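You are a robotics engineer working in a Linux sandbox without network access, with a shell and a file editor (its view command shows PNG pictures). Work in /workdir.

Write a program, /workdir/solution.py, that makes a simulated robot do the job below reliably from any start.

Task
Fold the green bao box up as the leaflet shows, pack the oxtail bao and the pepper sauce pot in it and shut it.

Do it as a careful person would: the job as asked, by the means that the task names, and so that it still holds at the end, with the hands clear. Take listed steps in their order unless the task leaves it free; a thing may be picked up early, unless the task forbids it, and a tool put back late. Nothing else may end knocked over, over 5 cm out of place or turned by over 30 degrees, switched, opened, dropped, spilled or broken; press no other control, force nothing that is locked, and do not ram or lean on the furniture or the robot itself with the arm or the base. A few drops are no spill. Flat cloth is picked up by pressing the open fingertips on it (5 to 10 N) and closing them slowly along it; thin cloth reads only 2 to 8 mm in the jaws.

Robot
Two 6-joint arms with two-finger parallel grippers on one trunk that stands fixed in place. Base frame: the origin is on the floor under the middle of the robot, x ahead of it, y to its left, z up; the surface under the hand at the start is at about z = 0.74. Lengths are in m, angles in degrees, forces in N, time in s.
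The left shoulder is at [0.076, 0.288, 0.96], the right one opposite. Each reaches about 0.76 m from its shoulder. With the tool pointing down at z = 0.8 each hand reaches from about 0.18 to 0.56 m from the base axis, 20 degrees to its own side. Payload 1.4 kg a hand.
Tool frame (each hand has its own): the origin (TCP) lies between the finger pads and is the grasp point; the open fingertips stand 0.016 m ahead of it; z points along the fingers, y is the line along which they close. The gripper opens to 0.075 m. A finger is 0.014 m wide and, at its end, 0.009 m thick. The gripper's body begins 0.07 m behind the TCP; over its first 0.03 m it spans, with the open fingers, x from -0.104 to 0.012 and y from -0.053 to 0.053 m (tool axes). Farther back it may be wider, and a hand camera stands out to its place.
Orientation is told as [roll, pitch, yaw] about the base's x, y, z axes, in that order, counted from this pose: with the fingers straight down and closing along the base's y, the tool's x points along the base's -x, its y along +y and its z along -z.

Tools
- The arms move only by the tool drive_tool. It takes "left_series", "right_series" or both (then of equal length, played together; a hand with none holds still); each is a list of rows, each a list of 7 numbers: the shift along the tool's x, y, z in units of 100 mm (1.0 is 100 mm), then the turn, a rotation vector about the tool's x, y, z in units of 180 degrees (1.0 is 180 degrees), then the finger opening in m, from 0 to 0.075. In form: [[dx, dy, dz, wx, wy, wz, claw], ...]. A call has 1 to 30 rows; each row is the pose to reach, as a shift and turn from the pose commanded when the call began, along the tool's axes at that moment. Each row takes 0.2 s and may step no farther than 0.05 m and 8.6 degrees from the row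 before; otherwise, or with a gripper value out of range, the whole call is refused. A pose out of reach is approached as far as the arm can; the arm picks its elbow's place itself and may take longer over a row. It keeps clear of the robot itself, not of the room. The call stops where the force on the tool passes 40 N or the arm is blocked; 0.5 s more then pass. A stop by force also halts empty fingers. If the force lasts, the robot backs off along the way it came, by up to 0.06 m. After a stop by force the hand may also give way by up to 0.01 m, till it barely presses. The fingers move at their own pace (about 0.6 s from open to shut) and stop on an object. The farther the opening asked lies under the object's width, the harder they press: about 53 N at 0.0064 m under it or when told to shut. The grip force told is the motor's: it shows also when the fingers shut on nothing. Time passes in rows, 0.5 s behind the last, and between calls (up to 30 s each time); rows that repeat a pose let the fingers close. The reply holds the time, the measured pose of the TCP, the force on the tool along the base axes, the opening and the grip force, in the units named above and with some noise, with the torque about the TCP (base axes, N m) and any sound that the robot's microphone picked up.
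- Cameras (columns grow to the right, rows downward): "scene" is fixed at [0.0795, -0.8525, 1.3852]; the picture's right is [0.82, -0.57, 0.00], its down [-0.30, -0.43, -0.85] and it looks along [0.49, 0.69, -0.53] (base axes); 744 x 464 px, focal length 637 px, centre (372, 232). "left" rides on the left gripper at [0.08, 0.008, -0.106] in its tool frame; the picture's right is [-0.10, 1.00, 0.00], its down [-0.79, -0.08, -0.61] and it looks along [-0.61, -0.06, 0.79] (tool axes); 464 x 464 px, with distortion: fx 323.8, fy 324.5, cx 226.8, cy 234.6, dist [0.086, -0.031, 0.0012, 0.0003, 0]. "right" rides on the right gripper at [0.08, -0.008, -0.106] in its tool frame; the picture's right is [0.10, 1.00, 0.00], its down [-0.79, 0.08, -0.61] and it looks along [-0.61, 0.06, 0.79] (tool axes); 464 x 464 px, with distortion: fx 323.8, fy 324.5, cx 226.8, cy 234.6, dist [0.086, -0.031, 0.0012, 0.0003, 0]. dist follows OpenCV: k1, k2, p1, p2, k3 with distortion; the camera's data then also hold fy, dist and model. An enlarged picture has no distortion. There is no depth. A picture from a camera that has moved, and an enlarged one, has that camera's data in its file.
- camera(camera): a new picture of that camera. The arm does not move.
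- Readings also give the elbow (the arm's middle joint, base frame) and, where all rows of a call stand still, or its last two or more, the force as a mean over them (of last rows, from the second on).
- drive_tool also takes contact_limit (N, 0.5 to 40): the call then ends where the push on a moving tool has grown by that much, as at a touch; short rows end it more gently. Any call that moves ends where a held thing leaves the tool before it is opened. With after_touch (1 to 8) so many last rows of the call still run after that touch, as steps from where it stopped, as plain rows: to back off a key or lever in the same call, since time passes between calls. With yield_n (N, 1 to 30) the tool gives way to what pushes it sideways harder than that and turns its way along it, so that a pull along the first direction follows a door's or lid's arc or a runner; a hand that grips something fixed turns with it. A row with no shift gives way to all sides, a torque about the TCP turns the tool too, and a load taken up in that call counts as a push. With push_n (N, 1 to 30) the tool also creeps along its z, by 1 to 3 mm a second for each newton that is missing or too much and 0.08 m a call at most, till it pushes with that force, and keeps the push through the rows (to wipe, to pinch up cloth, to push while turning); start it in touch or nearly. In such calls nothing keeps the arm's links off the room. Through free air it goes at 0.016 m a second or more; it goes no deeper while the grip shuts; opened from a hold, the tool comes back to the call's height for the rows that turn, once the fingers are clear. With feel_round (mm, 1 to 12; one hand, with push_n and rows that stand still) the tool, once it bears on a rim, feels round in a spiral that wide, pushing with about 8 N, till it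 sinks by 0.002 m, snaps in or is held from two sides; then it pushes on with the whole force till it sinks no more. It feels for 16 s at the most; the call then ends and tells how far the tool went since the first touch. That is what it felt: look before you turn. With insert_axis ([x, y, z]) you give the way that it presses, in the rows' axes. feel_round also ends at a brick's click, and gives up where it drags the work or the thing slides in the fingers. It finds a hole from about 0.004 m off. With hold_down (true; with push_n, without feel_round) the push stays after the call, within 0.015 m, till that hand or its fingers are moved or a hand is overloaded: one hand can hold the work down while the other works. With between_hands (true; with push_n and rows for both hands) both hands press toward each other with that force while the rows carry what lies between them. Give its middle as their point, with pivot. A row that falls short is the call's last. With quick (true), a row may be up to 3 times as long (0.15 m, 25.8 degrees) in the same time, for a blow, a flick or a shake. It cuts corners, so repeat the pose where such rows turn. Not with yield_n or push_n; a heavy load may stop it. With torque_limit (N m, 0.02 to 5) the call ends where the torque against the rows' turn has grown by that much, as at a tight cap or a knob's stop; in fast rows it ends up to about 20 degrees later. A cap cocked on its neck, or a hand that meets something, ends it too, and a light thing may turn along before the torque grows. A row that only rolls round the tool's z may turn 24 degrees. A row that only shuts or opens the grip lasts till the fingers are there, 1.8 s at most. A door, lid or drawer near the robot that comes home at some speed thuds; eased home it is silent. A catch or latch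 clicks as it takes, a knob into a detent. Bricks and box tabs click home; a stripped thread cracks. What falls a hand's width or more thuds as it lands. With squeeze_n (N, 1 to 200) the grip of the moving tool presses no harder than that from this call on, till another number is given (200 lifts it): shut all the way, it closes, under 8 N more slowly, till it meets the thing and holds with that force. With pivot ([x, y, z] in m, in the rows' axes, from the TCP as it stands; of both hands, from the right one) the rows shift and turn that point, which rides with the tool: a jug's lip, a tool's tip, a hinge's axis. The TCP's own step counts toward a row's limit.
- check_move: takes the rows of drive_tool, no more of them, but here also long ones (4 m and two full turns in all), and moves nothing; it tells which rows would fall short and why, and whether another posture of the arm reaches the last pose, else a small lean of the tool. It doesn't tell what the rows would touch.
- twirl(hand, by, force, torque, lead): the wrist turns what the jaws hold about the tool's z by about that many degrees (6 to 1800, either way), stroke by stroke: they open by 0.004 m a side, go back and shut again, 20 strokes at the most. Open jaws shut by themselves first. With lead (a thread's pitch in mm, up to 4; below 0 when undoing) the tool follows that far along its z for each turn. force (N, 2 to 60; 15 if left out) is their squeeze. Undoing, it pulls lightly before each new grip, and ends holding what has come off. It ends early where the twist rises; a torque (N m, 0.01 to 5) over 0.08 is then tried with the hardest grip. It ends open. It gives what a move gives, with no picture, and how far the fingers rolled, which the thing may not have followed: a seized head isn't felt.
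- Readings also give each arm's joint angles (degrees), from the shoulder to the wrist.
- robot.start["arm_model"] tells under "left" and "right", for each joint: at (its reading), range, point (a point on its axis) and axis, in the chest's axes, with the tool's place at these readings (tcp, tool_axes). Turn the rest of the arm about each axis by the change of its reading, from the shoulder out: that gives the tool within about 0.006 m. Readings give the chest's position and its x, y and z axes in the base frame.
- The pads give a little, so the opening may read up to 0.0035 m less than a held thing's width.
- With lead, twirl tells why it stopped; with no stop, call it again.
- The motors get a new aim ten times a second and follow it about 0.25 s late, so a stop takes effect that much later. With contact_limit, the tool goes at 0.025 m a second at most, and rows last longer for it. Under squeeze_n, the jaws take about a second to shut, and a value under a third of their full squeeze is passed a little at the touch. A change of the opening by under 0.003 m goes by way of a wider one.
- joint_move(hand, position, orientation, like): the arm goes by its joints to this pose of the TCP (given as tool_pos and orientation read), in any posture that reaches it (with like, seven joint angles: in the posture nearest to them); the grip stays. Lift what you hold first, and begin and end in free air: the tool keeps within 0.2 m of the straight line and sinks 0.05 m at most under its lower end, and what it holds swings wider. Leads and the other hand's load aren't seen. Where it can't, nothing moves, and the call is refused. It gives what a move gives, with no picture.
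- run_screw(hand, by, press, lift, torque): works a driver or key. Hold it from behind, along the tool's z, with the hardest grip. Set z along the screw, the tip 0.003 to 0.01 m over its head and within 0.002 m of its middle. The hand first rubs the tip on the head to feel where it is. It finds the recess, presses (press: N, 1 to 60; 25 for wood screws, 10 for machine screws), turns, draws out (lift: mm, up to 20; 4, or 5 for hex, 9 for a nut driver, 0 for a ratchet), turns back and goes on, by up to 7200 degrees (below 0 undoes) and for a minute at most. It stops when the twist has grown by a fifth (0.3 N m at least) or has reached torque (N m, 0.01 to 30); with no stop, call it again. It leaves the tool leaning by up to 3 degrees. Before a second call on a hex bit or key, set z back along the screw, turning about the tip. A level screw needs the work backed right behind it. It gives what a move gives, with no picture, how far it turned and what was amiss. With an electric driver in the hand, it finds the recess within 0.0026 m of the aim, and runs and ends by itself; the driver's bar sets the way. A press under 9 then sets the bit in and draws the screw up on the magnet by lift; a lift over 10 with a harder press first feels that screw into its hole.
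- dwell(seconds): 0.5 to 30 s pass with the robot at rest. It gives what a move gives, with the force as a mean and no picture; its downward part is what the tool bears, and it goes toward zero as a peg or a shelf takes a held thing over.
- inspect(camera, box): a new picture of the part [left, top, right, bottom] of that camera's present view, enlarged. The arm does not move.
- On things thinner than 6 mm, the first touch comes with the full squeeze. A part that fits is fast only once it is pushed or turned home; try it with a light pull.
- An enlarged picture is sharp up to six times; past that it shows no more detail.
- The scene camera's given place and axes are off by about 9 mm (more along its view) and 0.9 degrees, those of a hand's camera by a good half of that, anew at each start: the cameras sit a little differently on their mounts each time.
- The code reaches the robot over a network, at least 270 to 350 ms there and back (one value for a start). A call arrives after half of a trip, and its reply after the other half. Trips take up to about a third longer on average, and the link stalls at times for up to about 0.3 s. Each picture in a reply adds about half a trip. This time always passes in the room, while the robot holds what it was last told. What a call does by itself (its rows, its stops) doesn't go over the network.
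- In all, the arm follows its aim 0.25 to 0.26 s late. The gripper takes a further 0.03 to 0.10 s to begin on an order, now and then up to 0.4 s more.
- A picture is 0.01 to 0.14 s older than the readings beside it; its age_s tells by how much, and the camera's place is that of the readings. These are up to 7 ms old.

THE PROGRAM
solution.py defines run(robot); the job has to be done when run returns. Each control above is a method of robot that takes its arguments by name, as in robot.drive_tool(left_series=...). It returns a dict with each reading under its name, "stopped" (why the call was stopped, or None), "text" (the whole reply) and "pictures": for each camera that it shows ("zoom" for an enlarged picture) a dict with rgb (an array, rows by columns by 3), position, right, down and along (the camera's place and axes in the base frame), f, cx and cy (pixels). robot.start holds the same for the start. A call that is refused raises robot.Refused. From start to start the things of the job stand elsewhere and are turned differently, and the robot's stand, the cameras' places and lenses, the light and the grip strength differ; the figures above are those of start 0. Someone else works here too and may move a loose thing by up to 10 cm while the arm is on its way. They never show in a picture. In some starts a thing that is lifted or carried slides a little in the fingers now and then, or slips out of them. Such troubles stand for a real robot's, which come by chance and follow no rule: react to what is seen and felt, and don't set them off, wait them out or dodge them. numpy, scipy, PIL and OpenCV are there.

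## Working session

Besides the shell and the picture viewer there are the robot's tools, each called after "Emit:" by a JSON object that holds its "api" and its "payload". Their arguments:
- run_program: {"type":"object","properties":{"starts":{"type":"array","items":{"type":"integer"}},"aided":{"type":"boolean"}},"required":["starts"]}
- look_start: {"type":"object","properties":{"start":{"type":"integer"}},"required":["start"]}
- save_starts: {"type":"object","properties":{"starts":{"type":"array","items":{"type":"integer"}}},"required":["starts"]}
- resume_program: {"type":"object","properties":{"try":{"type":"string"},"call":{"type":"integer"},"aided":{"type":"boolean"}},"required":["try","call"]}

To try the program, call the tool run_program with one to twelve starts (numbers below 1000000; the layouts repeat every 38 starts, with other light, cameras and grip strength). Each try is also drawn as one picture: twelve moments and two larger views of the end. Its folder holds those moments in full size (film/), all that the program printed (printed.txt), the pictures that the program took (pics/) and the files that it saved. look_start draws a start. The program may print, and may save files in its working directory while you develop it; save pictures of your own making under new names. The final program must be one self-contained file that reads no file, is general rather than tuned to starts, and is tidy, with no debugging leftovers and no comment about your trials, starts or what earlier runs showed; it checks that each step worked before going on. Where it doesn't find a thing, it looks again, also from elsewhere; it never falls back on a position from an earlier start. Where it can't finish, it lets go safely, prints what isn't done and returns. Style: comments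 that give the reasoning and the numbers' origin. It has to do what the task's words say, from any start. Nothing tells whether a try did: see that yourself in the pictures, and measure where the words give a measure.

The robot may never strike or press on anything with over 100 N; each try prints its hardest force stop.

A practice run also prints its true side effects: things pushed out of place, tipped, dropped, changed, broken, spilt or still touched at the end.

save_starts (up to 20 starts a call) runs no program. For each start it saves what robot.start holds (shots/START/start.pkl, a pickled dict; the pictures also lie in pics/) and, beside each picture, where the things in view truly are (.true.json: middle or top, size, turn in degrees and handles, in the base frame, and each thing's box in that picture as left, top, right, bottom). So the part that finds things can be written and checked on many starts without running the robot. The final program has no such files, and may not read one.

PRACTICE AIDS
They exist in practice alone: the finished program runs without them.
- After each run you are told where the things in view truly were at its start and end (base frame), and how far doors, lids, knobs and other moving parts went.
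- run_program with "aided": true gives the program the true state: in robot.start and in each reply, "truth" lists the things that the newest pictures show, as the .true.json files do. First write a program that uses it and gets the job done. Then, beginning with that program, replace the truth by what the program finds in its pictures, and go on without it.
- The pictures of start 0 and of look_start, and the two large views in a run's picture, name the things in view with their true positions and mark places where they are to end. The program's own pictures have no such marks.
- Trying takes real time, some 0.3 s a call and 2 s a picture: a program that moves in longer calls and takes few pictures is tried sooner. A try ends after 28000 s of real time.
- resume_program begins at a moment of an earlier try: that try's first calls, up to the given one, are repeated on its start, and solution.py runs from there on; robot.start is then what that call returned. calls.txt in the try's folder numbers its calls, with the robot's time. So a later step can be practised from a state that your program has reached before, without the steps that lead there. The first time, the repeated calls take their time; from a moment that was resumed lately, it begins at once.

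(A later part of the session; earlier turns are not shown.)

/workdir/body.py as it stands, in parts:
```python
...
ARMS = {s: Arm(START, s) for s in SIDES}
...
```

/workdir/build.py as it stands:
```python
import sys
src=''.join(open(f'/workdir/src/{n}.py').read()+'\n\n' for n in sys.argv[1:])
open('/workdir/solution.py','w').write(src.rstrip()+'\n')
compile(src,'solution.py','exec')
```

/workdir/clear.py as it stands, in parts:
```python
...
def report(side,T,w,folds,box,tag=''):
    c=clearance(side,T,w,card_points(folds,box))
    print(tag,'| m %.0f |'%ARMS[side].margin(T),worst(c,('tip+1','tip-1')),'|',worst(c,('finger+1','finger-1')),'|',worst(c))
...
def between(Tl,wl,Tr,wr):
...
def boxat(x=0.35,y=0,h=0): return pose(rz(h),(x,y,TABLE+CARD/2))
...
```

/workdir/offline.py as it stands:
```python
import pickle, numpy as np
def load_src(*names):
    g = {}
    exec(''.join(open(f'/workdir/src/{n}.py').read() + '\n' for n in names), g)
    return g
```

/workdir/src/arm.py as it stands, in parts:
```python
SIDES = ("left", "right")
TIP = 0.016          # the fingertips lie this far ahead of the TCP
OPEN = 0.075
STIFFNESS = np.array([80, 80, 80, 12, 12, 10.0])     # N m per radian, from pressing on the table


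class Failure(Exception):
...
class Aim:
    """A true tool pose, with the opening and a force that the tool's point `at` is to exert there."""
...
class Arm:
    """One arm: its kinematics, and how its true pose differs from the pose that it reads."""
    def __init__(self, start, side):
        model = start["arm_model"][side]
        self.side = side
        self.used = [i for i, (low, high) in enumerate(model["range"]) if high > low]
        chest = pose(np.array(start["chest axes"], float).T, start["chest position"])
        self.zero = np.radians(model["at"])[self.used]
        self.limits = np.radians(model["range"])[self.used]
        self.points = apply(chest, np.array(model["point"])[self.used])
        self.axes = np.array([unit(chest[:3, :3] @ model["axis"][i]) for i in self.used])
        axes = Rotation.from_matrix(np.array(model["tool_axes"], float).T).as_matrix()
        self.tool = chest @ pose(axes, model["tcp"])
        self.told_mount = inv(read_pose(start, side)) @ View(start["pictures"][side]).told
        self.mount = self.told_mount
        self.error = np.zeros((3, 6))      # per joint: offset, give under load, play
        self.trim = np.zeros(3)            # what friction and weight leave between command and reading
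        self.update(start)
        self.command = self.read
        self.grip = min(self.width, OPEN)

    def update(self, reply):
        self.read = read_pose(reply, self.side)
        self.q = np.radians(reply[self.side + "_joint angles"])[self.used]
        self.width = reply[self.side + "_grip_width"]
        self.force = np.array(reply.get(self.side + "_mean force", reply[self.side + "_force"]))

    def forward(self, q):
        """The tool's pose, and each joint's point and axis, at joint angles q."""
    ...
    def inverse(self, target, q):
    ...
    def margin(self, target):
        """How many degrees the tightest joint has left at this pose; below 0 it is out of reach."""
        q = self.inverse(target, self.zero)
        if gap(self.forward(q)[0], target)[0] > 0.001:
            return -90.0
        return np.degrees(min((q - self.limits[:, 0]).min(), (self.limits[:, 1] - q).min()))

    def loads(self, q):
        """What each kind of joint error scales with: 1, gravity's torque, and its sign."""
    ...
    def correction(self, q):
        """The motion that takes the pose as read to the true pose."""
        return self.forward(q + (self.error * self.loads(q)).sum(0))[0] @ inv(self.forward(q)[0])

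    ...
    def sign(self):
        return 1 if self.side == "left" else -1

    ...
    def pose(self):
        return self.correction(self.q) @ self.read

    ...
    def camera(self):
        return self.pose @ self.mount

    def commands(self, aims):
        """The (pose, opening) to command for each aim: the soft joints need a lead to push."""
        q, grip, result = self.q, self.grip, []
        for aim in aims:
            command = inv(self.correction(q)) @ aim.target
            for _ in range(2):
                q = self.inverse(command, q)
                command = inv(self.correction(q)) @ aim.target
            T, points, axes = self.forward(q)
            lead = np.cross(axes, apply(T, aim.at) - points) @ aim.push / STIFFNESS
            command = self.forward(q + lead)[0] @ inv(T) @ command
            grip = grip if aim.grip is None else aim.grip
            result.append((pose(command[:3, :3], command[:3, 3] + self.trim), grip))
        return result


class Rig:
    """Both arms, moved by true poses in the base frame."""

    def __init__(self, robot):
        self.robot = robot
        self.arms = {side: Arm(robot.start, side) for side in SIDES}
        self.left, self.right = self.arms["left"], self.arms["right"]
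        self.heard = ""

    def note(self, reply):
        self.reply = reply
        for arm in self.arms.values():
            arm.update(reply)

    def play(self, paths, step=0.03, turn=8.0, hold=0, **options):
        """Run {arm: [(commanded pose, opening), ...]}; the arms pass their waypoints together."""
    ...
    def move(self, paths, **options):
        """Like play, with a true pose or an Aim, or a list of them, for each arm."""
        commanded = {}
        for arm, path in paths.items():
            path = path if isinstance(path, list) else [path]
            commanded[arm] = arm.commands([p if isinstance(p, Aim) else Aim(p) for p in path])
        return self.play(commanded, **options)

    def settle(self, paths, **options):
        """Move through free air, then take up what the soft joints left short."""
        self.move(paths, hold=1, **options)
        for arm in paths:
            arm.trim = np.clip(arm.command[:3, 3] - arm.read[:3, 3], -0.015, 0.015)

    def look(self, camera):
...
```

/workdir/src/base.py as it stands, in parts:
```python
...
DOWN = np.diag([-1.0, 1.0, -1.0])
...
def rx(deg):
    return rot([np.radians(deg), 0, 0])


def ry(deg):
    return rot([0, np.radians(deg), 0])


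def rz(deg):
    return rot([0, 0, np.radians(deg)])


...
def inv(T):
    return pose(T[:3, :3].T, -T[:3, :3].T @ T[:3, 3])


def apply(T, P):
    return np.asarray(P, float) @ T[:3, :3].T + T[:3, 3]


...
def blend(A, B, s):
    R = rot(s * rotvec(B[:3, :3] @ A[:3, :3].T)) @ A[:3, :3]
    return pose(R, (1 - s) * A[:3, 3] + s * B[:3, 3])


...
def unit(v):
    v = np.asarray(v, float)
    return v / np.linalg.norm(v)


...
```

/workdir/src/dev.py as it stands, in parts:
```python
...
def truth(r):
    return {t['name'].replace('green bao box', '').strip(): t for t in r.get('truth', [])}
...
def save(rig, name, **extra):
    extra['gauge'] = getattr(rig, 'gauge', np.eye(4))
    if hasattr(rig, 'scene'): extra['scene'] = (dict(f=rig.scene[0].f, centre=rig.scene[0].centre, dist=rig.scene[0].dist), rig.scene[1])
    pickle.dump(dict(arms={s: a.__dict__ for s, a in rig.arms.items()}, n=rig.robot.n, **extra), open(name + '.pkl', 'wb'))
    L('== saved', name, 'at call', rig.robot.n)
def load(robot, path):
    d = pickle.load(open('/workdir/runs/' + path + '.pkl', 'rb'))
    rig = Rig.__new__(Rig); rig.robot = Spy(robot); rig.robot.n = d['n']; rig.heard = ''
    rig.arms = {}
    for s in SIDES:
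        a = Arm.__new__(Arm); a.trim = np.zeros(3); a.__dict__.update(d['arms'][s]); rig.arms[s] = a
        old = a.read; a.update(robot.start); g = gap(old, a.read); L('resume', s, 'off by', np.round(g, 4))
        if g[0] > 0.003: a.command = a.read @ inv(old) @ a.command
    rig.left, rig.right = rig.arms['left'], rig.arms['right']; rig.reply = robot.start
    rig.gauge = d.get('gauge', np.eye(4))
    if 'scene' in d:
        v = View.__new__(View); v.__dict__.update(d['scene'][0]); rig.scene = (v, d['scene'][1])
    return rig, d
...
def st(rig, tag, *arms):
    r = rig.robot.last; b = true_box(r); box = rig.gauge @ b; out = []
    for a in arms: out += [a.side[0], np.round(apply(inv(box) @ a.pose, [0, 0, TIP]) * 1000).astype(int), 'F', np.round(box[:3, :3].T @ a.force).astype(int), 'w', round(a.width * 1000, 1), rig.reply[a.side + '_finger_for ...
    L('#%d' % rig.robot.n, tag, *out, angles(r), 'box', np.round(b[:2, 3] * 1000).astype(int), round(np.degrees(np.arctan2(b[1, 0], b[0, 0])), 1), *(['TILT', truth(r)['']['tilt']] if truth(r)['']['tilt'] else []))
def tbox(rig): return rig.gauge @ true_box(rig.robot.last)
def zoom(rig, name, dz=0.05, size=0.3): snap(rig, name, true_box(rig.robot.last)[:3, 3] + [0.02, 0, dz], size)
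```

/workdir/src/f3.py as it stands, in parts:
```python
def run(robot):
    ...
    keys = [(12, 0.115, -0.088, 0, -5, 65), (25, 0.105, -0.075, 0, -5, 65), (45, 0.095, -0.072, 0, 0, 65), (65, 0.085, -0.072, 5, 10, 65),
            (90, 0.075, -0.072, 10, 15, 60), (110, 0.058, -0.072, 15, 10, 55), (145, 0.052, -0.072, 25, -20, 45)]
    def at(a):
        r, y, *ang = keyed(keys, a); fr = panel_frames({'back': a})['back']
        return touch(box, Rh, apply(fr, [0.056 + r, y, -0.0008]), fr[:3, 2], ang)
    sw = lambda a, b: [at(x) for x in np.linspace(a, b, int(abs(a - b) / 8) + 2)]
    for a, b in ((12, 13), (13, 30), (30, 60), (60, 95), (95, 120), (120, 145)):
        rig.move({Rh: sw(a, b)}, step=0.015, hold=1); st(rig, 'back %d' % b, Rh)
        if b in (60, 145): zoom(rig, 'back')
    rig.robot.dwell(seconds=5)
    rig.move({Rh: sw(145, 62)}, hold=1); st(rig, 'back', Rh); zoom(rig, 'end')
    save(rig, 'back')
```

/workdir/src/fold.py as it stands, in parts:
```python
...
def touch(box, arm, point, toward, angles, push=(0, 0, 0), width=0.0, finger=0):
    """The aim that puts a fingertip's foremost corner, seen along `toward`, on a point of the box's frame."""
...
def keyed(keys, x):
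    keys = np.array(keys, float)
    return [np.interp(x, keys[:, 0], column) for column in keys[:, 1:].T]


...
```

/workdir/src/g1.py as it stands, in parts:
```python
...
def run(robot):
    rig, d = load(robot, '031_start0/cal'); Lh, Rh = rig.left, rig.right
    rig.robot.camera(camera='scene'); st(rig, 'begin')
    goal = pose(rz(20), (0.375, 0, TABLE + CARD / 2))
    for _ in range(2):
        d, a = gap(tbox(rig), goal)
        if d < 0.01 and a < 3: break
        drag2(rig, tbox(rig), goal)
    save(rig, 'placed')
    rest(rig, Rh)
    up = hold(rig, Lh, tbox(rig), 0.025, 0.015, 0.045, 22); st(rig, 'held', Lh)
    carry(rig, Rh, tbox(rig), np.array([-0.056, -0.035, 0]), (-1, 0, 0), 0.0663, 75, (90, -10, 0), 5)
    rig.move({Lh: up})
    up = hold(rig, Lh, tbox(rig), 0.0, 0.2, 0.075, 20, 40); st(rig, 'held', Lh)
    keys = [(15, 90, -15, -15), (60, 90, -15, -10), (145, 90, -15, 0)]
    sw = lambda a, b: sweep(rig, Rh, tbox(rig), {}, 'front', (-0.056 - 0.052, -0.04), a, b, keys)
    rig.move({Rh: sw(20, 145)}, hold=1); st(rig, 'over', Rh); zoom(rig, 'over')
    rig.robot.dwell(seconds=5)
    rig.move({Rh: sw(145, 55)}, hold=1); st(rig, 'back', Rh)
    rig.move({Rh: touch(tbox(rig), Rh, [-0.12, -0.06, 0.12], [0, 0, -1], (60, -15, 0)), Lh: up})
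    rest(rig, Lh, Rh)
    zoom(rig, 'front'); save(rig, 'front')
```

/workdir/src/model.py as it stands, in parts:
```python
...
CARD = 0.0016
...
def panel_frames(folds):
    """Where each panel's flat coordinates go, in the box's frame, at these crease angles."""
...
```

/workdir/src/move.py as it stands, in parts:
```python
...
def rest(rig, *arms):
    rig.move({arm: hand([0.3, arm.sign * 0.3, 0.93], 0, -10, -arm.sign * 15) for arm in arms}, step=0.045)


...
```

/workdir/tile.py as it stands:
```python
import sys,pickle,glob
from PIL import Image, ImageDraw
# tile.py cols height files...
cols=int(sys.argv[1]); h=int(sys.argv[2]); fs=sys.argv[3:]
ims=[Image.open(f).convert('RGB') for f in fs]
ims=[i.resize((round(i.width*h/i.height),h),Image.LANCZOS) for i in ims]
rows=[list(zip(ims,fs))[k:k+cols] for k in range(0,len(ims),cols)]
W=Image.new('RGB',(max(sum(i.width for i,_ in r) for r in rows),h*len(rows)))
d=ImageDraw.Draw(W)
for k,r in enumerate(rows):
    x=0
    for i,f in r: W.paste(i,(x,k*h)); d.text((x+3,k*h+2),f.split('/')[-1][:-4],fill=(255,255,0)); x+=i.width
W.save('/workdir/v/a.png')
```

View /workdir/v/a.png

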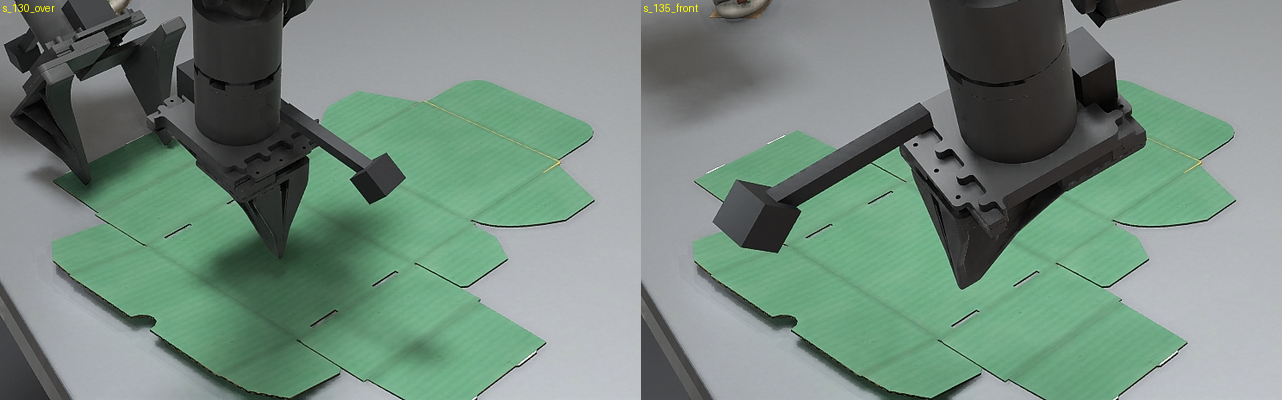

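```bash
cd /workdir
cat > plan5.py <<'E'
from clear import *
box=boxat(0.375,0,20); Lh,Rh=ARMS['left'],ARMS['right']
H=touch(box,Lh,[0.035,0.06,0.001],[0,0,-1],(90,-40,0),width=0.0).target
keys=[(10,.066,.008,90,-15,-15),(35,.066,.016,90,-15,-15),(60,.066,.022,90,-20,-15),(80,.048,0,90,-25,-15),(110,.048,0,90,-25,-10),(145,.05,0,90,-25,0)]
for a in (10,35,60,70,80,95,110,130,145):
    r,dz,*ang=keyed(keys,a); fr=panel_frames({'front':a})['front']
    T=touch(box,Rh,apply(fr,[-0.056-r,-0.06,-0.0008])-[0,0,dz],np.array([1,0,0]) if dz else fr[:3,2],ang).target
    report('right',T,0,{'front':a},box,f'R {a} x={apply(T,[0,0,TIP])[0]:.3f}'); report('left',H,0,{'front':a},box,'   L'); print('     ',between(H,0,T,0))
E
python3 plan5.py
```

```text
R 10 x=0.273 | m 28 | tip+1-table -3 | finger-1-front 3 | body-right front ear 52
   L | m 47 | tip+1-table 2 | finger+1-floor 9 | camera-left inner 16
      body-j6 80
R 35 x=0.283 | m 31 | tip-1-front 1 | finger-1-front 1 | body-right front ear 46
   L | m 47 | tip+1-table 2 | finger+1-floor 9 | camera-left inner 16
      body-body 76
R 60 x=0.303 | m 35 | tip-1-front 1 | finger-1-front 1 | body-right front ear 37
   L | m 47 | tip+1-table 2 | finger+1-floor 9 | camera-left inner 16
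      body-body 58
R 70 x=0.315 | m 37 | tip-1-front -1 | finger-1-front -2 | body-right front ear 37
   L | m 47 | tip+1-table 2 | finger+1-floor 9 | camera-left inner 16
      body-body 46
R 80 x=0.327 | m 39 | tip-1-front -2 | finger-1-front -2 | body-right front ear 37
   L | m 47 | tip+1-table 2 | finger+1-floor 9 | camera-left inner 16
      body-body 44
R 95 x=0.337 | m 45 | tip-1-front 0 | finger-1-front 2 | body-right front ear 38
   L | m 47 | tip+1-table 2 | finger+1-floor 9 | camera-left inner 16
      body-body 38
R 110 x=0.347 | m 48 | tip-1-front 1 | finger-1-front 5 | body-right front ear 39
   L | m 47 | tip+1-table 2 | finger+1-floor 9 | camera-left inner 16
      body-body 33
R 130 x=0.361 | m 45 | tip-1-front 2 | finger-1-front 6 | body-right front ear 41
   L | m 47 | tip+1-table 2 | finger+1-floor 9 | body-left front ear 7
      body-body 25
R 145 x=0.370 | m 42 | tip-1-front 2 | finger-1-front 8 | body-right front ear 43
   L | m 47 | tip+1-table 2 | finger+1-floor 9 | body-left front ear 12
      body-body 19
```

```bash
cd /workdir; cat > plan5.py <<'E'
from clear import *
box=boxat(0.375,0,20); Lh,Rh=ARMS['left'],ARMS['right']
for x,y,lean in ((.14,-.02,30),(.15,0,25),(.135,0,35)):
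    H=touch(box,Rh,[x,y,0.001],[0,0,-1],(90,-lean,0),width=0.03).target
    T=touch(box,Lh,[0.185,0.0825+0.0583*np.cos(.8),0.0583*np.sin(.8)],[0,-1,-1],(0,-5,0)).target
    report('right',H,0.03,{},box,'hold lid'); report('left',T,0,{'left wing':45},box,'hook'); print(between(T,0,H,.03))
H=touch(box,Rh,[-0.042,-0.06,0.001],[0,0,-1],(90,-38,-20),width=0.0).target
keys = [(12, 0.115, 0.088, 0, -5, 65), (25, 0.105, 0.075, 0, -5, 65), (45, 0.095, 0.072, 0, 0, 65), (65, 0.085, 0.072, 5, 10, 65),
            (90, 0.075, 0.072, 10, 15, 60), (110, 0.058, 0.072, 15, 10, 55), (145, 0.052, 0.072, 25, -20, 45)]
for a in (12,25,45,65,90,110,120,130,145):
    r,y,*ang=keyed(keys,a); fr=panel_frames({'back':a})['back']; F={'back':a,'left wing':20,'front':10}
    T=touch(box,Lh,apply(fr,[0.056+r,y,-0.0008]),fr[:3,2],ang).target
    report('left',T,0,F,box,f'L {a}'); report('right',H,0,F,box,'   R'); print('     ',between(T,0,H,0))
for x,y in ((.028,.055),(.03,.03)):
  H=touch(box,Lh,[x,y,0.001],[0,0,-1],(90,-38,0),width=0.0).target
  for f in (110,130,145): report('left',H,0,{'front':f,'back':65},box,'front hold')
E
python3 plan5.py
```

```text
hold lid | m -90 | tip+1-lid 0 | finger+1-back 10 | body-back 45
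hook | m 32 | tip-1-left wing -0 | finger+1-left wing 14 | body-left wing 73
body-body 45
hold lid | m -90 | tip+1-lid 0 | finger+1-lid 11 | camera-right wing 49
hook | m 32 | tip-1-left wing -0 | finger+1-left wing 14 | body-left wing 73
body-body 23
hold lid | m 17 | tip-1-lid 0 | finger+1-back 9 | camera-right wing 27
hook | m 32 | tip-1-left wing -0 | finger+1-left wing 14 | body-left wing 73
body-body 32
L 12 | m 30 | tip-1-left wing -1 | finger-1-left wing -10 | body-table 8
   R | m 39 | tip+1-table 2 | finger+1-front 9 | camera-right inner 21
      camera-body 153
L 25 | m 31 | tip-1-left wing -3 | finger-1-left wing -10 | body-left wing 2
   R | m 39 | tip+1-table 2 | finger+1-front 9 | camera-right inner 21
      camera-body 148
L 45 | m 31 | tip-1-left wing -3 | finger-1-left wing -7 | body-left wing -9
   R | m 39 | tip+1-table 2 | finger+1-front 9 | camera-right inner 21
      body-body 138
L 65 | m 26 | tip-1-left wing -1 | finger-1-left wing 0 | body-left wing 2
   R | m 39 | tip+1-table 2 | finger+1-front 9 | camera-right inner 21
      finger+1-body 110
L 90 | m 28 | tip+1-lid 1 | finger+1-lid 3 | body-lid 21
   R | m 39 | tip+1-table 2 | finger+1-front 9 | camera-right inner 21
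      finger+1-body 86
L 110 | m 33 | tip+1-back 1 | finger+1-back 6 | body-left back ear 25
   R | m 39 | tip+1-table 2 | finger+1-front 9 | j6-tuck 8
      finger+1-finger-1 94
L 120 | m 38 | tip+1-back 2 | finger+1-back 6 | body-left back ear 26
   R | m 39 | tip+1-table 2 | finger+1-front 9 | body-tuck -4
      finger+1-finger-1 97
L 130 | m 42 | tip+1-back 2 | finger+1-back 6 | body-left back ear 26
   R | m 39 | tip+1-table 2 | finger-1-lid 2 | body-lid -17
      body-body 92
L 145 | m 46 | tip+1-back 2 | finger+1-left back ear 7 | body-left back ear 24
   R | m 39 | tip+1-table 2 | finger-1-lid -9 | body-right wing -17
      body-body 80
front hold | m 49 | tip+1-floor 0 | finger+1-floor 10 | body-left back ear 8
front hold | m 49 | tip+1-floor 0 | finger+1-floor 10 | body-left front ear 5
front hold | m 49 | tip+1-floor 0 | finger+1-floor 10 | body-left back ear 8
front hold | m 54 | tip+1-table 2 | finger+1-floor 9 | body-back 8
front hold | m 54 | tip+1-table 2 | finger+1-floor 9 | body-front 4
front hold | m 54 | tip+1-table 2 | finger+1-floor 9 | body-back 8
```

```bash
cd /workdir; cat > src/see0.py <<'E'
_ALIAS = {'front wall': 'front', 'back wall': 'back', 'lid': 'lid'}
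def _name(n):
    n = _ALIAS.get(n, n)
    for a, b in ((' outer wall', ' outer'), (' inner wall', ' inner'), (' wall top', ' top'), (' lid wing', ' wing')): n = n.replace(a, b)
    return 'tuck' if 'tuck' in n else n
def see(rig, picture=False):
    if picture: rig.robot.camera(camera='scene')
    if not hasattr(rig, 'folds'): rig.folds = {}
    rig.folds.update({_name(n): t['now'] for n, t in truth(rig.robot.last).items() if 'now' in t})
    rig.box = tbox(rig)
    return rig.folds
E
cat > src/fold.py <<'E'
THICK = 0.009        # a fingertip's thickness
HALF = 0.007         # and half its width
UP = np.array([0, 0, 1.0])


def grasp_axes(arm, yaw, pitch, roll):
    """A hand's axes in the box's frame. The angles are the right hand's; the left one mirrors them."""
    return rz(-arm.sign * yaw) @ ry(pitch) @ rx(-arm.sign * roll) @ DOWN


def touch(box, arm, point, toward, angles, push=(0, 0, 0), width=0.0, finger=0):
    """The aim that puts a fingertip's foremost corner, seen along `toward`, on a point of the box's frame."""
    R = grasp_axes(arm, *angles)
    middle = np.array([0, finger * (width + THICK) / 2, TIP])
    half = np.array([HALF, THICK / 2 if finger else THICK + width / 2, 0])
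    at = middle + half * np.clip(R.T @ toward / 0.15, -1, 1)
    return Aim(box @ pose(R, point - R @ at), width, box[:3, :3] @ push, at)


def keyed(keys, x):
    keys = np.array(keys, float)
    return [np.interp(x, keys[:, 0], column) for column in keys[:, 1:].T]


def steps(a, b, size=9):
    return np.linspace(a, b, int(np.ceil(abs(b - a) / size)) + 1)


def hold(rig, arm, x, y, width=0.0, force=20, angles=(90, -38, 0), high=0.1):
    box = rig.box
    f = lambda z, N=0: touch(box, arm, [x, y, z], -UP, angles, -N * UP, width)
    rig.settle({arm: [f(high), f(0.012)]}, squeeze_n=200)
    rig.move({arm: [f(-0.003), f(0.001, force)]}, step=0.01, hold=1)
    return [f(0.001), f(0.012), f(high)]


def hook(rig, arm, hinge, out, length, top, angles, N):
    """Hook a flat flap's edge and carry it up. hinge: point on the crease; out: direction to the edge."""
    out, box = np.array(out, float), rig.box

    def f(a, r=length, z=0.0, push=0, down=0):
        along = out * np.cos(np.radians(a)) + UP * np.sin(np.radians(a))
        return touch(box, arm, hinge + along * r + UP * z, -out - UP, angles, -along * push - UP * down)

    clear = length + 0.007
    rig.settle({arm: [f(0, clear, 0.06), f(0, clear, 0.007)]}, squeeze_n=200)
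    rig.move({arm: f(0, clear, -0.004)}, step=0.005, hold=1)
    rig.move({arm: f(0, length, -0.001, N + 2, 2)}, step=0.01, hold=2); st(rig, 'caught', arm)
    rig.move({arm: [f(a, push=N) for a in steps(0, top)[1:]]}, hold=1); st(rig, 'carried', arm)
    rig.move({arm: [f(top, length + 0.015), f(top * 0.6, length + 0.025)]}, hold=1); st(rig, 'let go', arm)


def press(rig, arm, folds, name, point, angles, face=-1, **more):
    """The aim that puts the fingertips on a point of a panel, on its outer (-1) or inner (1) face."""
    frame = panel_frames(folds)[name]
    return touch(rig.box, arm, apply(frame, [*point, face * CARD / 2]), -face * frame[:3, 2], angles, **more)
E
cat > src/walls.py <<'E'
BACK_KEYS = [(12, 0.115, 0.088, 0, -5, 65), (25, 0.105, 0.075, 0, -5, 65), (45, 0.095, 0.072, 0, 0, 65),
             (65, 0.085, 0.072, 5, 10, 65), (90, 0.075, 0.072, 10, 15, 60), (110, 0.058, 0.072, 15, 10, 55),
             (145, 0.052, 0.072, 25, -20, 45)]


def back_sweep(rig, arm, a0, a1):
    aims = []
    for a in steps(a0, a1):
        r, y, *angles = keyed(BACK_KEYS, a)
        aims.append(press(rig, arm, {"back": a}, "back", (0.056 + r, arm.sign * y), angles))
    return aims


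def crack_front(rig):
    Lh, Rh = rig.left, rig.right
    up = hold(rig, Lh, 0.025, 0.0, 0.045, 25); st(rig, 'held', Lh)
    hook(rig, Rh, np.array([-0.056, -0.035, 0]), (-1, 0, 0), 0.0663, 45, (90, -15, 0), 7)
    rig.move({Lh: up, Rh: touch(rig.box, Rh, [-0.12, -0.08, 0.1], -UP, (90, -15, 0))})


def crack_wing(rig):
    Lh, Rh = rig.left, rig.right
    rig.move({Lh: touch(rig.box, Lh, [0.15, 0.17, 0.1], -UP, (0, -5, 0))})
    up = hold(rig, Rh, 0.108, -0.02, 0.0, 20, (90, -33, 0)); st(rig, 'held', Rh)
    hook(rig, Lh, np.array([0.18, 0.0825, 0]), (0, 1, 0), 0.0583, 45, (0, -5, 0), 4)
    rig.move({Rh: up})


def raise_back(rig):
    Lh, Rh = rig.left, rig.right
    up = hold(rig, Rh, -0.04, -0.06, 0.0, 20, (90, -38, -20)); st(rig, 'held', Rh)
    T = lambda x, y, z, *a: touch(rig.box, Lh, [x, y, z], [0, -1, 0], a)
    rig.settle({Lh: [T(0.18, 0.165, 0.03, 0, -5, 30), T(0.18, 0.15, 0.010, 0, -5, 30)]}); st(rig, 'before', Lh)
    rig.move({Lh: [T(0.18, 0.128, 0.011, 0, -5, 35), T(0.178, 0.114, 0.018, 0, -5, 62)]}, step=0.01); st(rig, 'under', Lh); zoom(rig, 'under')
    for a, b in ((12, 13), (13, 30), (30, 60), (60, 95), (95, 118)):
        rig.move({Lh: back_sweep(rig, Lh, a, b)}, step=0.015, hold=1); st(rig, 'back %d' % b, Lh)
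        if b in (60, 118): zoom(rig, 'back')
    rig.move({Lh: back_sweep(rig, Lh, 118, 45)}, hold=1); st(rig, 'back', Lh); zoom(rig, 'end')
    rig.move({Rh: up})
E
cat > src/g2.py <<'E'
def run(robot):
    rig, d = load(robot, '032_start0/placed'); Lh, Rh = rig.left, rig.right
    see(rig, True); st(rig, 'begin')
    rest(rig, Rh)
    crack_front(rig); see(rig)
    crack_wing(rig); see(rig, True); save(rig, 'cracked')
    raise_back(rig); save(rig, 'back1')
E
python3 build.py base model vision0 arm calib dev see0 fold move walls g2
```

```text
(no output)
```

Emit:
{"api": "resume_program", "payload": {"try": "032_start0", "call": 115, "aided": true}}

```text
start 0: the program ran to its end; ended at 298 s after 35 calls; force stops 0; side effects: none; picture: runs/033_start0/film.png
truly, at the start (base frame, m): green bao box middle [0.37, -0.074, 0.741], turned -84.0 degrees; oxtail bao middle [0.436, 0.278, 0.761], turned 51.0 degrees; green bao box inside top [0.374, -0.074, 0.742], turned -84.0 degrees; pepper sauce pot middle [0.504, -0.331, 0.756], turned -177.0 degrees; green bao box left wall top middle [0.354, 0.085, 0.741], turned to 0.0 degrees (shut 90.0, open 0.0); green bao box left outer wall middle [0.358, 0.049, 0.741], turned to -0.0 degrees (shut 90.0, open 0.0); green bao box left inner wall middle [0.351, 0.12, 0.741], turned to 0.0 degrees (shut 90.0, open 0.0); green bao box left front ear middle [0.272, 0.029, 0.741], turned to -0.0 degrees (shut 90.0, open 0.0); green bao box left back ear middle [0.446, 0.047, 0.741], turned to 0.0 degrees (shut 90.0, open 0.0); green bao box right wall top middle [0.387, -0.234, 0.741], turned to 0.0 degrees (shut 90.0, open 0.0); green bao box right inner wall middle [0.39, -0.269, 0.741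], turned to 0.0 degrees (shut 90.0, open 0.0); green bao box right outer wall middle [0.383, -0.198, 0.741], turned to -0.0 degrees (shut 90.0, open 0.0); green bao box right front ear middle [0.294, -0.196, 0.741], turned to -0.0 degrees (shut 90.0, open 0.0); green bao box front wall middle [0.282, -0.083, 0.741], turned to 0.0 degrees (shut 90.0, open 0.0); green bao box right back ear middle [0.469, -0.178, 0.741], turned to 0.0 degrees (shut 90.0, open 0.0); green bao box back wall middle [0.46, -0.065, 0.741], turned to -0.0 degrees (shut 90.0, open 0.0)
truly, at the end (base frame, m): green bao box middle [0.386, -0.011, 0.741], turned -83.0 degrees; oxtail bao middle [0.418, 0.5, 0.761], turned 50.0 degrees; green bao box inside top [0.39, -0.01, 0.742], turned -83.0 degrees; pepper sauce pot middle [0.362, -0.425, 0.756], turned -177.0 degrees; green bao box left back ear middle [0.459, 0.112, 0.741], turned to 0.4 degrees (shut 90.0, open 0.0); green bao box left lid wing middle [0.55, 0.117, 0.748], turned to 15.8 degrees (shut 90.0, open 0.0); green bao box right front ear middle [0.314, -0.134, 0.747], turned to 0.0 degrees (shut 90.0, open 0.0); green bao box left outer wall middle [0.371, 0.113, 0.741], turned to 0.1 degrees (shut 90.0, open 0.0); green bao box back wall middle [0.475, 0.0, 0.741], turned to 0.0 degrees (shut 90.0, open 0.0); green bao box right outer wall middle [0.402, -0.135, 0.741], turned to 0.0 degrees (shut 90.0, open 0.0); green bao box front wall middle [0.298, -0.022, 0.747], turned to 10.7 degrees (shut 90.0, open 0.0); green bao box left wall top middle [0.366, 0.148, 0.741], turned to -0.3 degrees (shut 90.0, open 0.0); green bao box lid middle [0.563, 0.011, 0.741], turned to -0.1 degrees (shut 90.0, open 0.0); green bao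 box right wall top middle [0.406, -0.17, 0.741], turned to -0.3 degrees (shut 90.0, open 0.0); green bao box left inner wall middle [0.362, 0.183, 0.741], turned to 0.2 degrees (shut 90.0, open 0.0); green bao box right inner wall middle [0.41, -0.205, 0.741], turned to 0.3 degrees (shut 90.0, open 0.0)
truly, parts that move: green bao box left wall top turns from 90 (shut) to 0 (open) degrees: 0 at the start, -0.4 to 0 on the way, -0.3 at the end; green bao box left outer wall turns from 90 (shut) to 0 (open) degrees: -0 at the start, -0 to 0.1 on the way, 0.1 at the end; green bao box left inner wall turns from 90 (shut) to 0 (open) degrees: 0 at the start, 0 to 0.4 on the way, 0.2 at the end; green bao box left front ear turns from 90 (shut) to 0 (open) degrees: -0 at the start, -0 to -0 on the way, 0 at the end; green bao box left back ear turns from 90 (shut) to 0 (open) degrees: 0 at the start, 0 to 0.4 on the way, 0.4 at the end; green bao box right wall top turns from 90 (shut) to 0 (open) degrees: 0 at the start, -0.4 to 0 on the way, -0.3 at the end; green bao box right inner wall turns from 90 (shut) to 0 (open) degrees: 0 at the start, 0 to 0.4 on the way, 0.3 at the end; green bao box right outer wall turns from 90 (shut) to 0 (open) degrees: -0 at the start, -0 to 0.1 on the way, 0 at the end
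```

```bash
cd /workdir; R=$(ls -d runs/*|tail -1); cat $R/log.txt $R/printed.txt; python3 tile.py 2 400 $R/s_*
```

```text
resume left off by [0.0006, 0.2]
resume right off by [0.0007, 0.2828]
#116 begin  box [373, -7] 14.0
#119 held l [20, 3, -3] F [-1, 3, 25] w 45.1 0.1  box [374, -8] 14.2
#122 caught r [-128, -26, 3] F [-9, -1, 1] w 0.0 41.1  box [374, -8] 14.0
#123 carried r [-118, -27, 38] F [-4, 2, 0] w 0.0 40.9 fw=33 box [374, -8] 14.0
#124 let go r [-148, -28, 41] F [0, 0, 0] w 0.0 40.9 fw=11 box [374, -8] 14.0
#128 held r [107, -17, 1] F [-1, 0, 22] w 0.0 41.0  box [374, -8] 14.1
#131 caught l [184, 145, -1] F [-3, 7, 2] w 0.3 40.9  box [374, -8] 14.1
#132 carried l [184, 139, 29] F [-1, 3, 0] w 0.3 40.8 llw=29 box [374, -8] 14.1
#133 let go l [183, 170, 30] F [5, -3, -1] w 0.3 40.7 llw=9 box [374, -8] 14.1
== saved cracked at call 135
#137 held r [-36, -60, 1] F [-2, -3, 22] w 0.0 40.6 fw=11 llw=9 box [375, -7] 14.2
#138 before l [179, 162, 4] F [-1, 0, 1] w 0.3 41.1 fw=11 llw=9 box [376, -7] 14.0
#139 under l [177, 139, 10] F [1, 3, 1] w 0.3 41.7 fw=11 llw=9 box [381, -9] 10.8
#141 back 13 l [174, 133, 18] F [3, 5, 0] w 0.3 40.7 fw=11 llw=10 box [386, -11] 7.3
#142 back 30 l [137, 100, 45] F [0, 1, 2] w 0.3 40.6 fw=11 llw=16 box [386, -11] 7.0
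#143 back 60 l [85, 92, 61] F [1, 0, 0] w 0.3 40.6 fw=11 llw=16 box [386, -11] 7.3
#145 back 95 l [35, 76, 72] F [0, 0, -1] w 0.3 40.8 fw=11 box [386, -11] 7.3
#146 back 118 l [14, 71, 53] F [3, -1, -2] w 0.3 41.3 fw=11 box [386, -11] 7.3
#148 back l [107, 92, 58] F [0, 0, 0] w 0.3 40.6 fw=11 llw=16 box [386, -11] 7.3
== saved back1 at call 150
```

View /workdir/v/a.png

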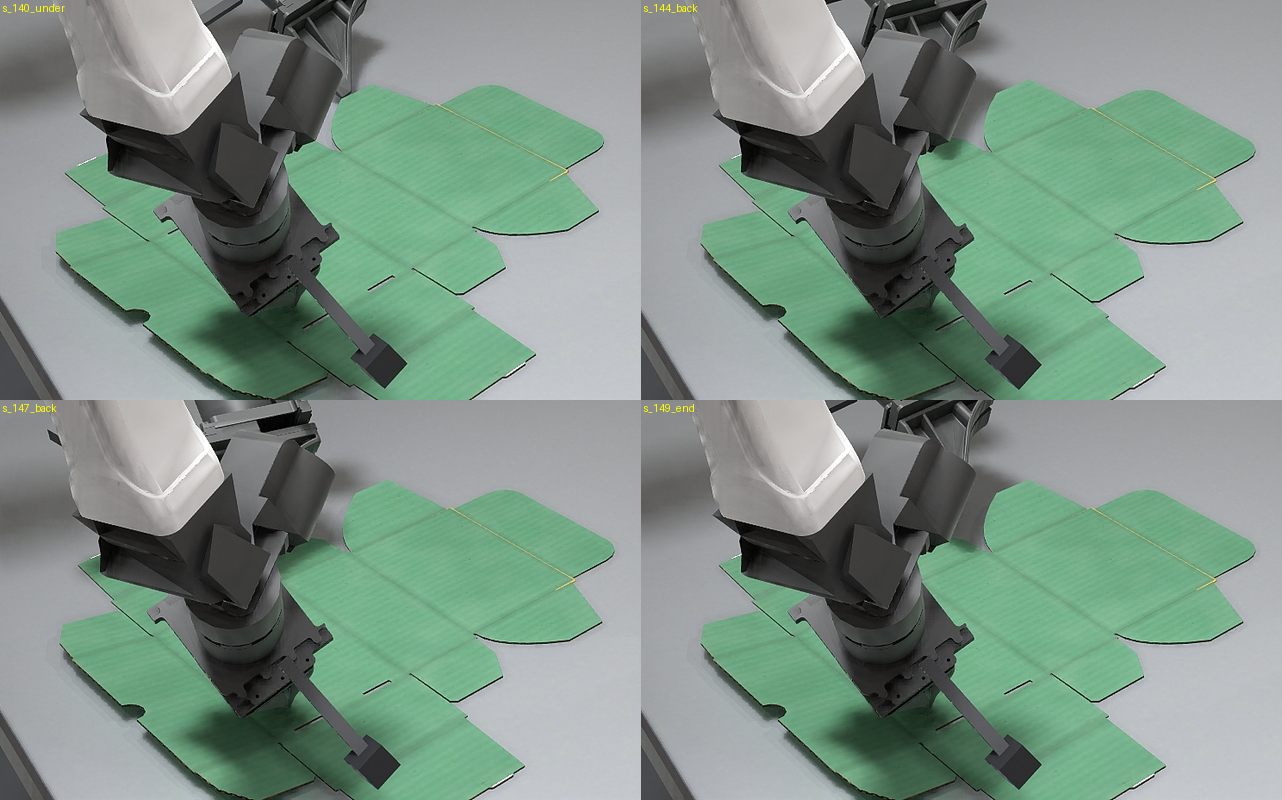

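```bash
cd /workdir; cat > src/g3.py <<'E'
def run(robot):
    rig, d = load(robot, '032_start0/placed'); Lh, Rh = rig.left, rig.right
    rs = np.random.RandomState(0); D = []
    for a in (Lh, Rh): a.trim = np.zeros(3)
    cur = {a: np.array([0.36, 0.22, 0.86, 0, -10, 0.]) for a in (Lh, Rh)}
    lo = np.array([0.28, 0.17, 0.82, -10, -30, -10]); hi = np.array([0.48, 0.32, 0.92, 90, 5, 35])
    for k in range(70):
        P = {}
        for a in (Lh, Rh):
            while True:
                size = (0.5, 0.15, 0.05, 0.15)[k % 4]
                c = np.clip(cur[a] + rs.randn(6) * size * (hi - lo) * (1 if k % 3 else np.array([1, 1, 1, 0, 0, 0])), lo, hi)
                T = pose(grasp_axes(a, *c[3:]), (c[0], a.sign * c[1], c[2]))
                if a.margin(T) > 8: break
            cur[a] = c; P[a] = [(T, 0.0)]
        before = {a: (a.q, a.command, a.read) for a in P}
        rig.play(P, hold=k % 2)
        after = {a: (a.q, a.command, a.read, a.force) for a in P}
        late = None
        if k % 10 == 5:
            rig.note(rig.robot.dwell(seconds=2)); late = {a: a.read for a in P}
        for a in P: D.append((a.side, k, before[a], after[a], late and late[a]))
    pickle.dump((D, {s: a.__dict__ for s, a in rig.arms.items()}), open('lag.pkl', 'wb'))
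E
python3 build.py base model vision0 arm calib dev see0 fold move walls g3
```

```text
(no output)
```

Emit:
{"api": "resume_program", "payload": {"try": "032_start0", "call": 115, "aided": true}}

```text
start 0: the program ran to its end; ended at 351 s after 77 calls; force stops 0; side effects: none; picture: runs/034_start0/film.png
truly, at the start (base frame, m): green bao box middle [0.37, -0.074, 0.741], turned -84.0 degrees; oxtail bao middle [0.436, 0.278, 0.761], turned 51.0 degrees; green bao box inside top [0.374, -0.074, 0.742], turned -84.0 degrees; pepper sauce pot middle [0.504, -0.331, 0.756], turned -177.0 degrees; green bao box left wall top middle [0.354, 0.085, 0.741], turned to 0.0 degrees (shut 90.0, open 0.0); green bao box left outer wall middle [0.358, 0.049, 0.741], turned to -0.0 degrees (shut 90.0, open 0.0); green bao box left inner wall middle [0.351, 0.12, 0.741], turned to 0.0 degrees (shut 90.0, open 0.0); green bao box left front ear middle [0.272, 0.029, 0.741], turned to -0.0 degrees (shut 90.0, open 0.0); green bao box left back ear middle [0.446, 0.047, 0.741], turned to 0.0 degrees (shut 90.0, open 0.0); green bao box right wall top middle [0.387, -0.234, 0.741], turned to 0.0 degrees (shut 90.0, open 0.0); green bao box right inner wall middle [0.39, -0.269, 0.741], turned to 0.0 degrees (shut 90.0, open 0.0); green bao box right outer wall middle [0.383, -0.198, 0.741], turned to -0.0 degrees (shut 90.0, open 0.0); green bao box right front ear middle [0.294, -0.196, 0.741], turned to -0.0 degrees (shut 90.0, open 0.0); green bao box front wall middle [0.282, -0.083, 0.741], turned to 0.0 degrees (shut 90.0, open 0.0); green bao box right back ear middle [0.469, -0.178, 0.741], turned to 0.0 degrees (shut 90.0, open 0.0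); green bao box back wall middle [0.46, -0.065, 0.741], turned to -0.0 degrees (shut 90.0, open 0.0)
truly, at the end (base frame, m): green bao box middle [0.373, -0.007, 0.741], turned -76.0 degrees; oxtail bao middle [0.418, 0.5, 0.761], turned 50.0 degrees; green bao box inside top [0.377, -0.006, 0.742], turned -76.0 degrees; pepper sauce pot middle [0.362, -0.425, 0.756], turned -177.0 degrees; green bao box right inner wall middle [0.421, -0.197, 0.741], turned to 0.3 degrees (shut 90.0, open 0.0); green bao box right wall top middle [0.412, -0.163, 0.741], turned to -0.3 degrees (shut 90.0, open 0.0); green bao box right outer wall middle [0.404, -0.128, 0.741], turned to 0.0 degrees (shut 90.0, open 0.0); green bao box right back ear middle [0.486, -0.096, 0.741], turned to 0.0 degrees (shut 90.0, open 0.0); green bao box right front ear middle [0.316, -0.139, 0.741], turned to 0.0 degrees (shut 90.0, open 0.0); green bao box left lid wing middle [0.52, 0.14, 0.741], turned to 0.1 degrees (shut 90.0, open 0.0); green bao box right lid wing middle [0.573, -0.069, 0.741], turned to 0.2 degrees (shut 90.0, open 0.0); green bao box left back ear middle [0.431, 0.124, 0.741], turned to 0.0 degrees (shut 90.0, open 0.0); green bao box left inner wall middle [0.326, 0.182, 0.741], turned to 0.3 degrees (shut 90.0, open 0.0); green bao box left wall top middle [0.334, 0.148, 0.741], turned to -0.3 degrees (shut 90.0, open 0.0); green bao box back wall middle [0.46, 0.014, 0.741], turned to -0.0 degrees (shut 90.0, open 0.0); green bao box left outer wall middle [0.343, 0.113, 0.741], turned to 0.0 degrees (shut 90.0, open 0.0)
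truly, parts that move: green bao box left wall top turns from 90 (shut) to 0 (open) degrees: 0 at the start, -0.3 to 0 on the way, -0.3 at the end; green bao box left outer wall turns from 90 (shut) to 0 (open) degrees: -0 at the start, -0 to -0 on the way, 0 at the end; green bao box left inner wall turns from 90 (shut) to 0 (open) degrees: 0 at the start, 0 to 0.3 on the way, 0.3 at the end; green bao box left front ear turns from 90 (shut) to 0 (open) degrees: -0 at the start, -0 to -0 on the way, 0 at the end; green bao box left back ear turns from 90 (shut) to 0 (open) degrees: 0 at the start, 0 to 0 on the way, 0 at the end; green bao box right wall top turns from 90 (shut) to 0 (open) degrees: 0 at the start, -0.3 to 0 on the way, -0.3 at the end; green bao box right inner wall turns from 90 (shut) to 0 (open) degrees: 0 at the start, 0 to 0.3 on the way, 0.3 at the end; green bao box right outer wall turns from 90 (shut) to 0 (open) degrees: -0 at the start, -0 to -0 on the way, 0 at the end
```

```bash
cd /workdir; R=$(ls -d runs/*|tail -1); cat $R/log.txt $R/printed.txt; cat > lag.py <<'E'
from body import *
import sys
D,A=pickle.load(open(sys.argv[1]+'/lag.pkl','rb'))
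im=np.full((520,1560,3),255,np.uint8)
for r,s in enumerate(SIDES):
    a=Arm.__new__(Arm); a.__dict__.update(A[s]); X=[];Y=[];G=[]
    for side,k,(q0,c0,r0),(q,c,rd,F),late in D:
        if side!=s: continue
        qr=a.inverse(rd,q); e=np.degrees(a.inverse(c,q)-qr); m=np.degrees(qr-a.inverse(r0,q0))
        X.append(m);Y.append(e);G.append(a.loads(q)[1])
        if late is not None: print(s,k,'creep',np.degrees(a.inverse(late,q)-qr).round(2))
    X,Y,G=map(np.array,(X,Y,G))
    for j in range(6):
        big=np.abs(X[:,j])>0.4; M=np.c_[np.ones(big.sum()),np.sign(X[big,j]),G[big,j]*(j in(1,2,3,4))]
        co=np.linalg.lstsq(M,Y[big,j],rcond=None)[0]; print(s,j,'offset,band,grav',co.round(2),'res',(Y[big,j]-M@co).std().round(2),'grav range',G[:,j].min().round(2),G[:,j].max().round(2))
        cv2.rectangle(im,(j*260,r*260),(j*260+259,r*260+259),(0,0,0)); cv2.line(im,(j*260,r*260+130),(j*260+259,r*260+130),(200,200,200))
        for k,(x,y) in enumerate(zip(X[:,j],Y[:,j])): cv2.circle(im,(int(j*260+130+np.arcsinh(x*2)*25),int(r*260+130-y*55)),2,(0,0,255) if k%2 else (255,0,0),-1)
cv2.imwrite('v/a.png',im)
E
python3 lag.py $R
```

```text
resume left off by [0.0006, 0.2]
resume right off by [0.0007, 0.2828]
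left 5 creep [ 0.03  0.09 -0.11  0.12  0.02  0.02]
left 15 creep [-0.02 -0.   -0.04  0.05 -0.   -0.02]
left 25 creep [ 0.03  0.01  0.02 -0.04  0.01  0.03]
left 35 creep [-0.03 -0.07  0.11 -0.11 -0.07 -0.02]
left 45 creep [-0.01  0.11  0.   -0.   -0.02 -0.04]
left 55 creep [ 0.04  0.05 -0.   -0.04  0.07  0.08]
left 65 creep [ 0.04  0.05 -0.31  0.15  0.03  0.04]
left 0 offset,band,grav [0.1  0.18 0.  ] res 0.14 grav range 0.0 0.0
left 1 offset,band,grav [ 0.12  0.33 -0.06] res 0.19 grav range 0.35 2.21
left 2 offset,band,grav [-0.04  0.31 -0.22] res 0.25 grav range 0.83 1.2
left 3 offset,band,grav [ 0.17  0.2  -0.16] res 0.25 grav range -0.07 0.21
left 4 offset,band,grav [0.02 0.27 2.17] res 0.13 grav range -0.03 0.08
left 5 offset,band,grav [0.1  0.26 0.  ] res 0.16 grav range -0.0 0.0
right 5 creep [-0.24 -0.03  0.09 -0.12 -0.08 -0.06]
right 15 creep [0. 0. 0. 0. 0. 0.]
right 25 creep [ 0.01  0.03 -0.03 -0.    0.    0.01]
right 35 creep [-0.   -0.01 -0.01  0.02 -0.   -0.  ]
right 45 creep [ 0.01 -0.02  0.03 -0.01 -0.    0.01]
right 55 creep [-0.07  0.07 -0.13  0.07 -0.    0.03]
right 65 creep [ 0.03  0.02  0.01 -0.05  0.01  0.03]
right 0 offset,band,grav [0.13 0.16 0.  ] res 0.09 grav range 0.0 0.0
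right 1 offset,band,grav [ 0.14  0.34 -0.05] res 0.18 grav range 0.59 2.44
right 2 offset,band,grav [ 1.2   0.3  -1.42] res 0.22 grav range 0.85 1.09
right 3 offset,band,grav [0.12 0.2  1.3 ] res 0.19 grav range -0.04 0.17
right 4 offset,band,grav [0.02 0.24 0.87] res 0.12 grav range -0.05 0.08
right 5 offset,band,grav [0.11 0.23 0.  ] res 0.14 grav range -0.0 0.0
```

View /workdir/v/a.png

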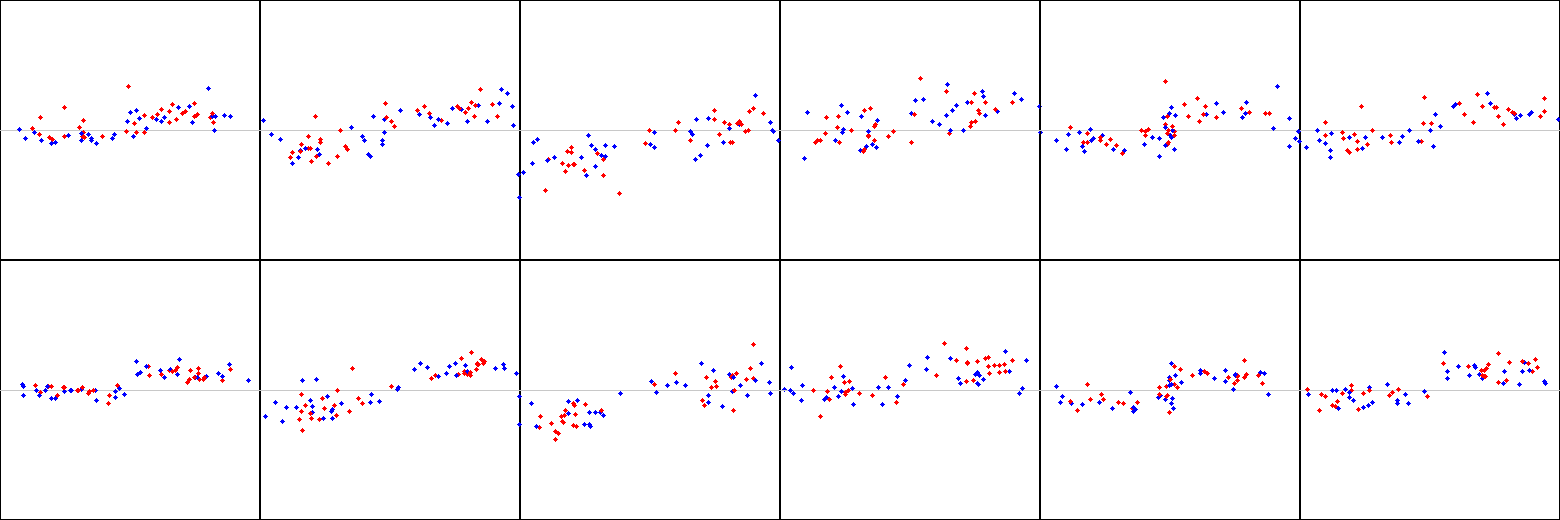

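```bash
cd /workdir
python3 - <<'E'
s=open('src/arm.py').read()
s=s.replace("""     # N m per radian, from pressing on the table
""","""     # N m per radian, from pressing on the table
FRICTION = np.radians([0.17, 0.33, 0.30, 0.20, 0.25, 0.25])     # how far a moving joint trails
""")
s=s.replace("""        self.trim = np.zeros(3)            # what friction and weight leave between command and reading
""","""        self.sag = np.zeros(6)             # what weight leaves between command and reading
        self.way = np.zeros(6)             # the way that each joint last went, from -1 to 1
""")
a=s.index("    def commands(self, aims):"); b=s.index("class Rig:")
s=s[:a]+'''    def joints(self, target, q):
        """The joint angles to be read when the tool truly is at the target."""
        for _ in range(2):
            q = self.inverse(inv(self.correction(q)) @ target, q)
        return q

    def commands(self, aims):
        """The (pose, opening) to command for each aim: soft joints need a lead to move and to push."""
        q, last, grip, result = self.inverse(self.read, self.q), self.pose, self.grip, []
        for aim in aims:
            for share in (0.75, 1.0):
                before, q = q, self.joints(blend(last, aim.target, share), q)
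                self.way = np.clip(self.way + (q - before) / FRICTION, -1, 1)
            T, points, axes = self.forward(q)
            lead = np.cross(axes, apply(T, aim.at) - points) @ aim.push / STIFFNESS
            last, grip = aim.target, grip if aim.grip is None else aim.grip
            result.append((self.forward(q + lead + self.sag + self.way * FRICTION)[0], grip))
        return result


'''+s[b:]
s=s.replace("""            arm.trim = np.clip(arm.command[:3, 3] - arm.read[:3, 3], -0.015, 0.015)
""","""            lag = arm.inverse(arm.command, arm.q) - arm.inverse(arm.read, arm.q) - arm.way * FRICTION
            arm.sag += 0.7 * (np.clip(lag, -0.04, 0.04) - arm.sag)
""")
open('src/arm.py','w').write(s)
s=open('src/dev.py').read()
s=s.replace("a.trim = np.zeros(3);","a.sag = np.zeros(6); a.way = np.zeros(6);")
open('src/dev.py','w').write(s)
s=open('src/fold.py').read()
s=s.replace("""        return touch(box, arm, hinge + along * r + UP * z, -out - UP, angles, -along * push - UP * down)""","""        return touch(box, arm, hinge + along * r + UP * z, -out - UP, angles, -unit(along + out) * push - UP * down)""")
open('src/fold.py','w').write(s)
s=open('src/walls.py').read()
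s=s.replace("0.0663, 45,","0.0663, 55,").replace("0.0583, 45,","0.0583, 55,")
s=s.replace("(60, 95), (95, 118))","(60, 95), (95, 118), (118, 132), (132, 145))").replace("(60, 118)","(60, 145)").replace("118, 45)","145, 55)")
open('src/walls.py','w').write(s)
s=open('src/g2.py').read()
s=s.replace("    raise_back(rig)","    if rig.folds.get('left wing', 20) < 15: return\n    raise_back(rig)")
open('src/g2.py','w').write(s)
E
python3 build.py base model vision0 arm calib dev see0 fold move walls g2
```

```text
(no output)
```

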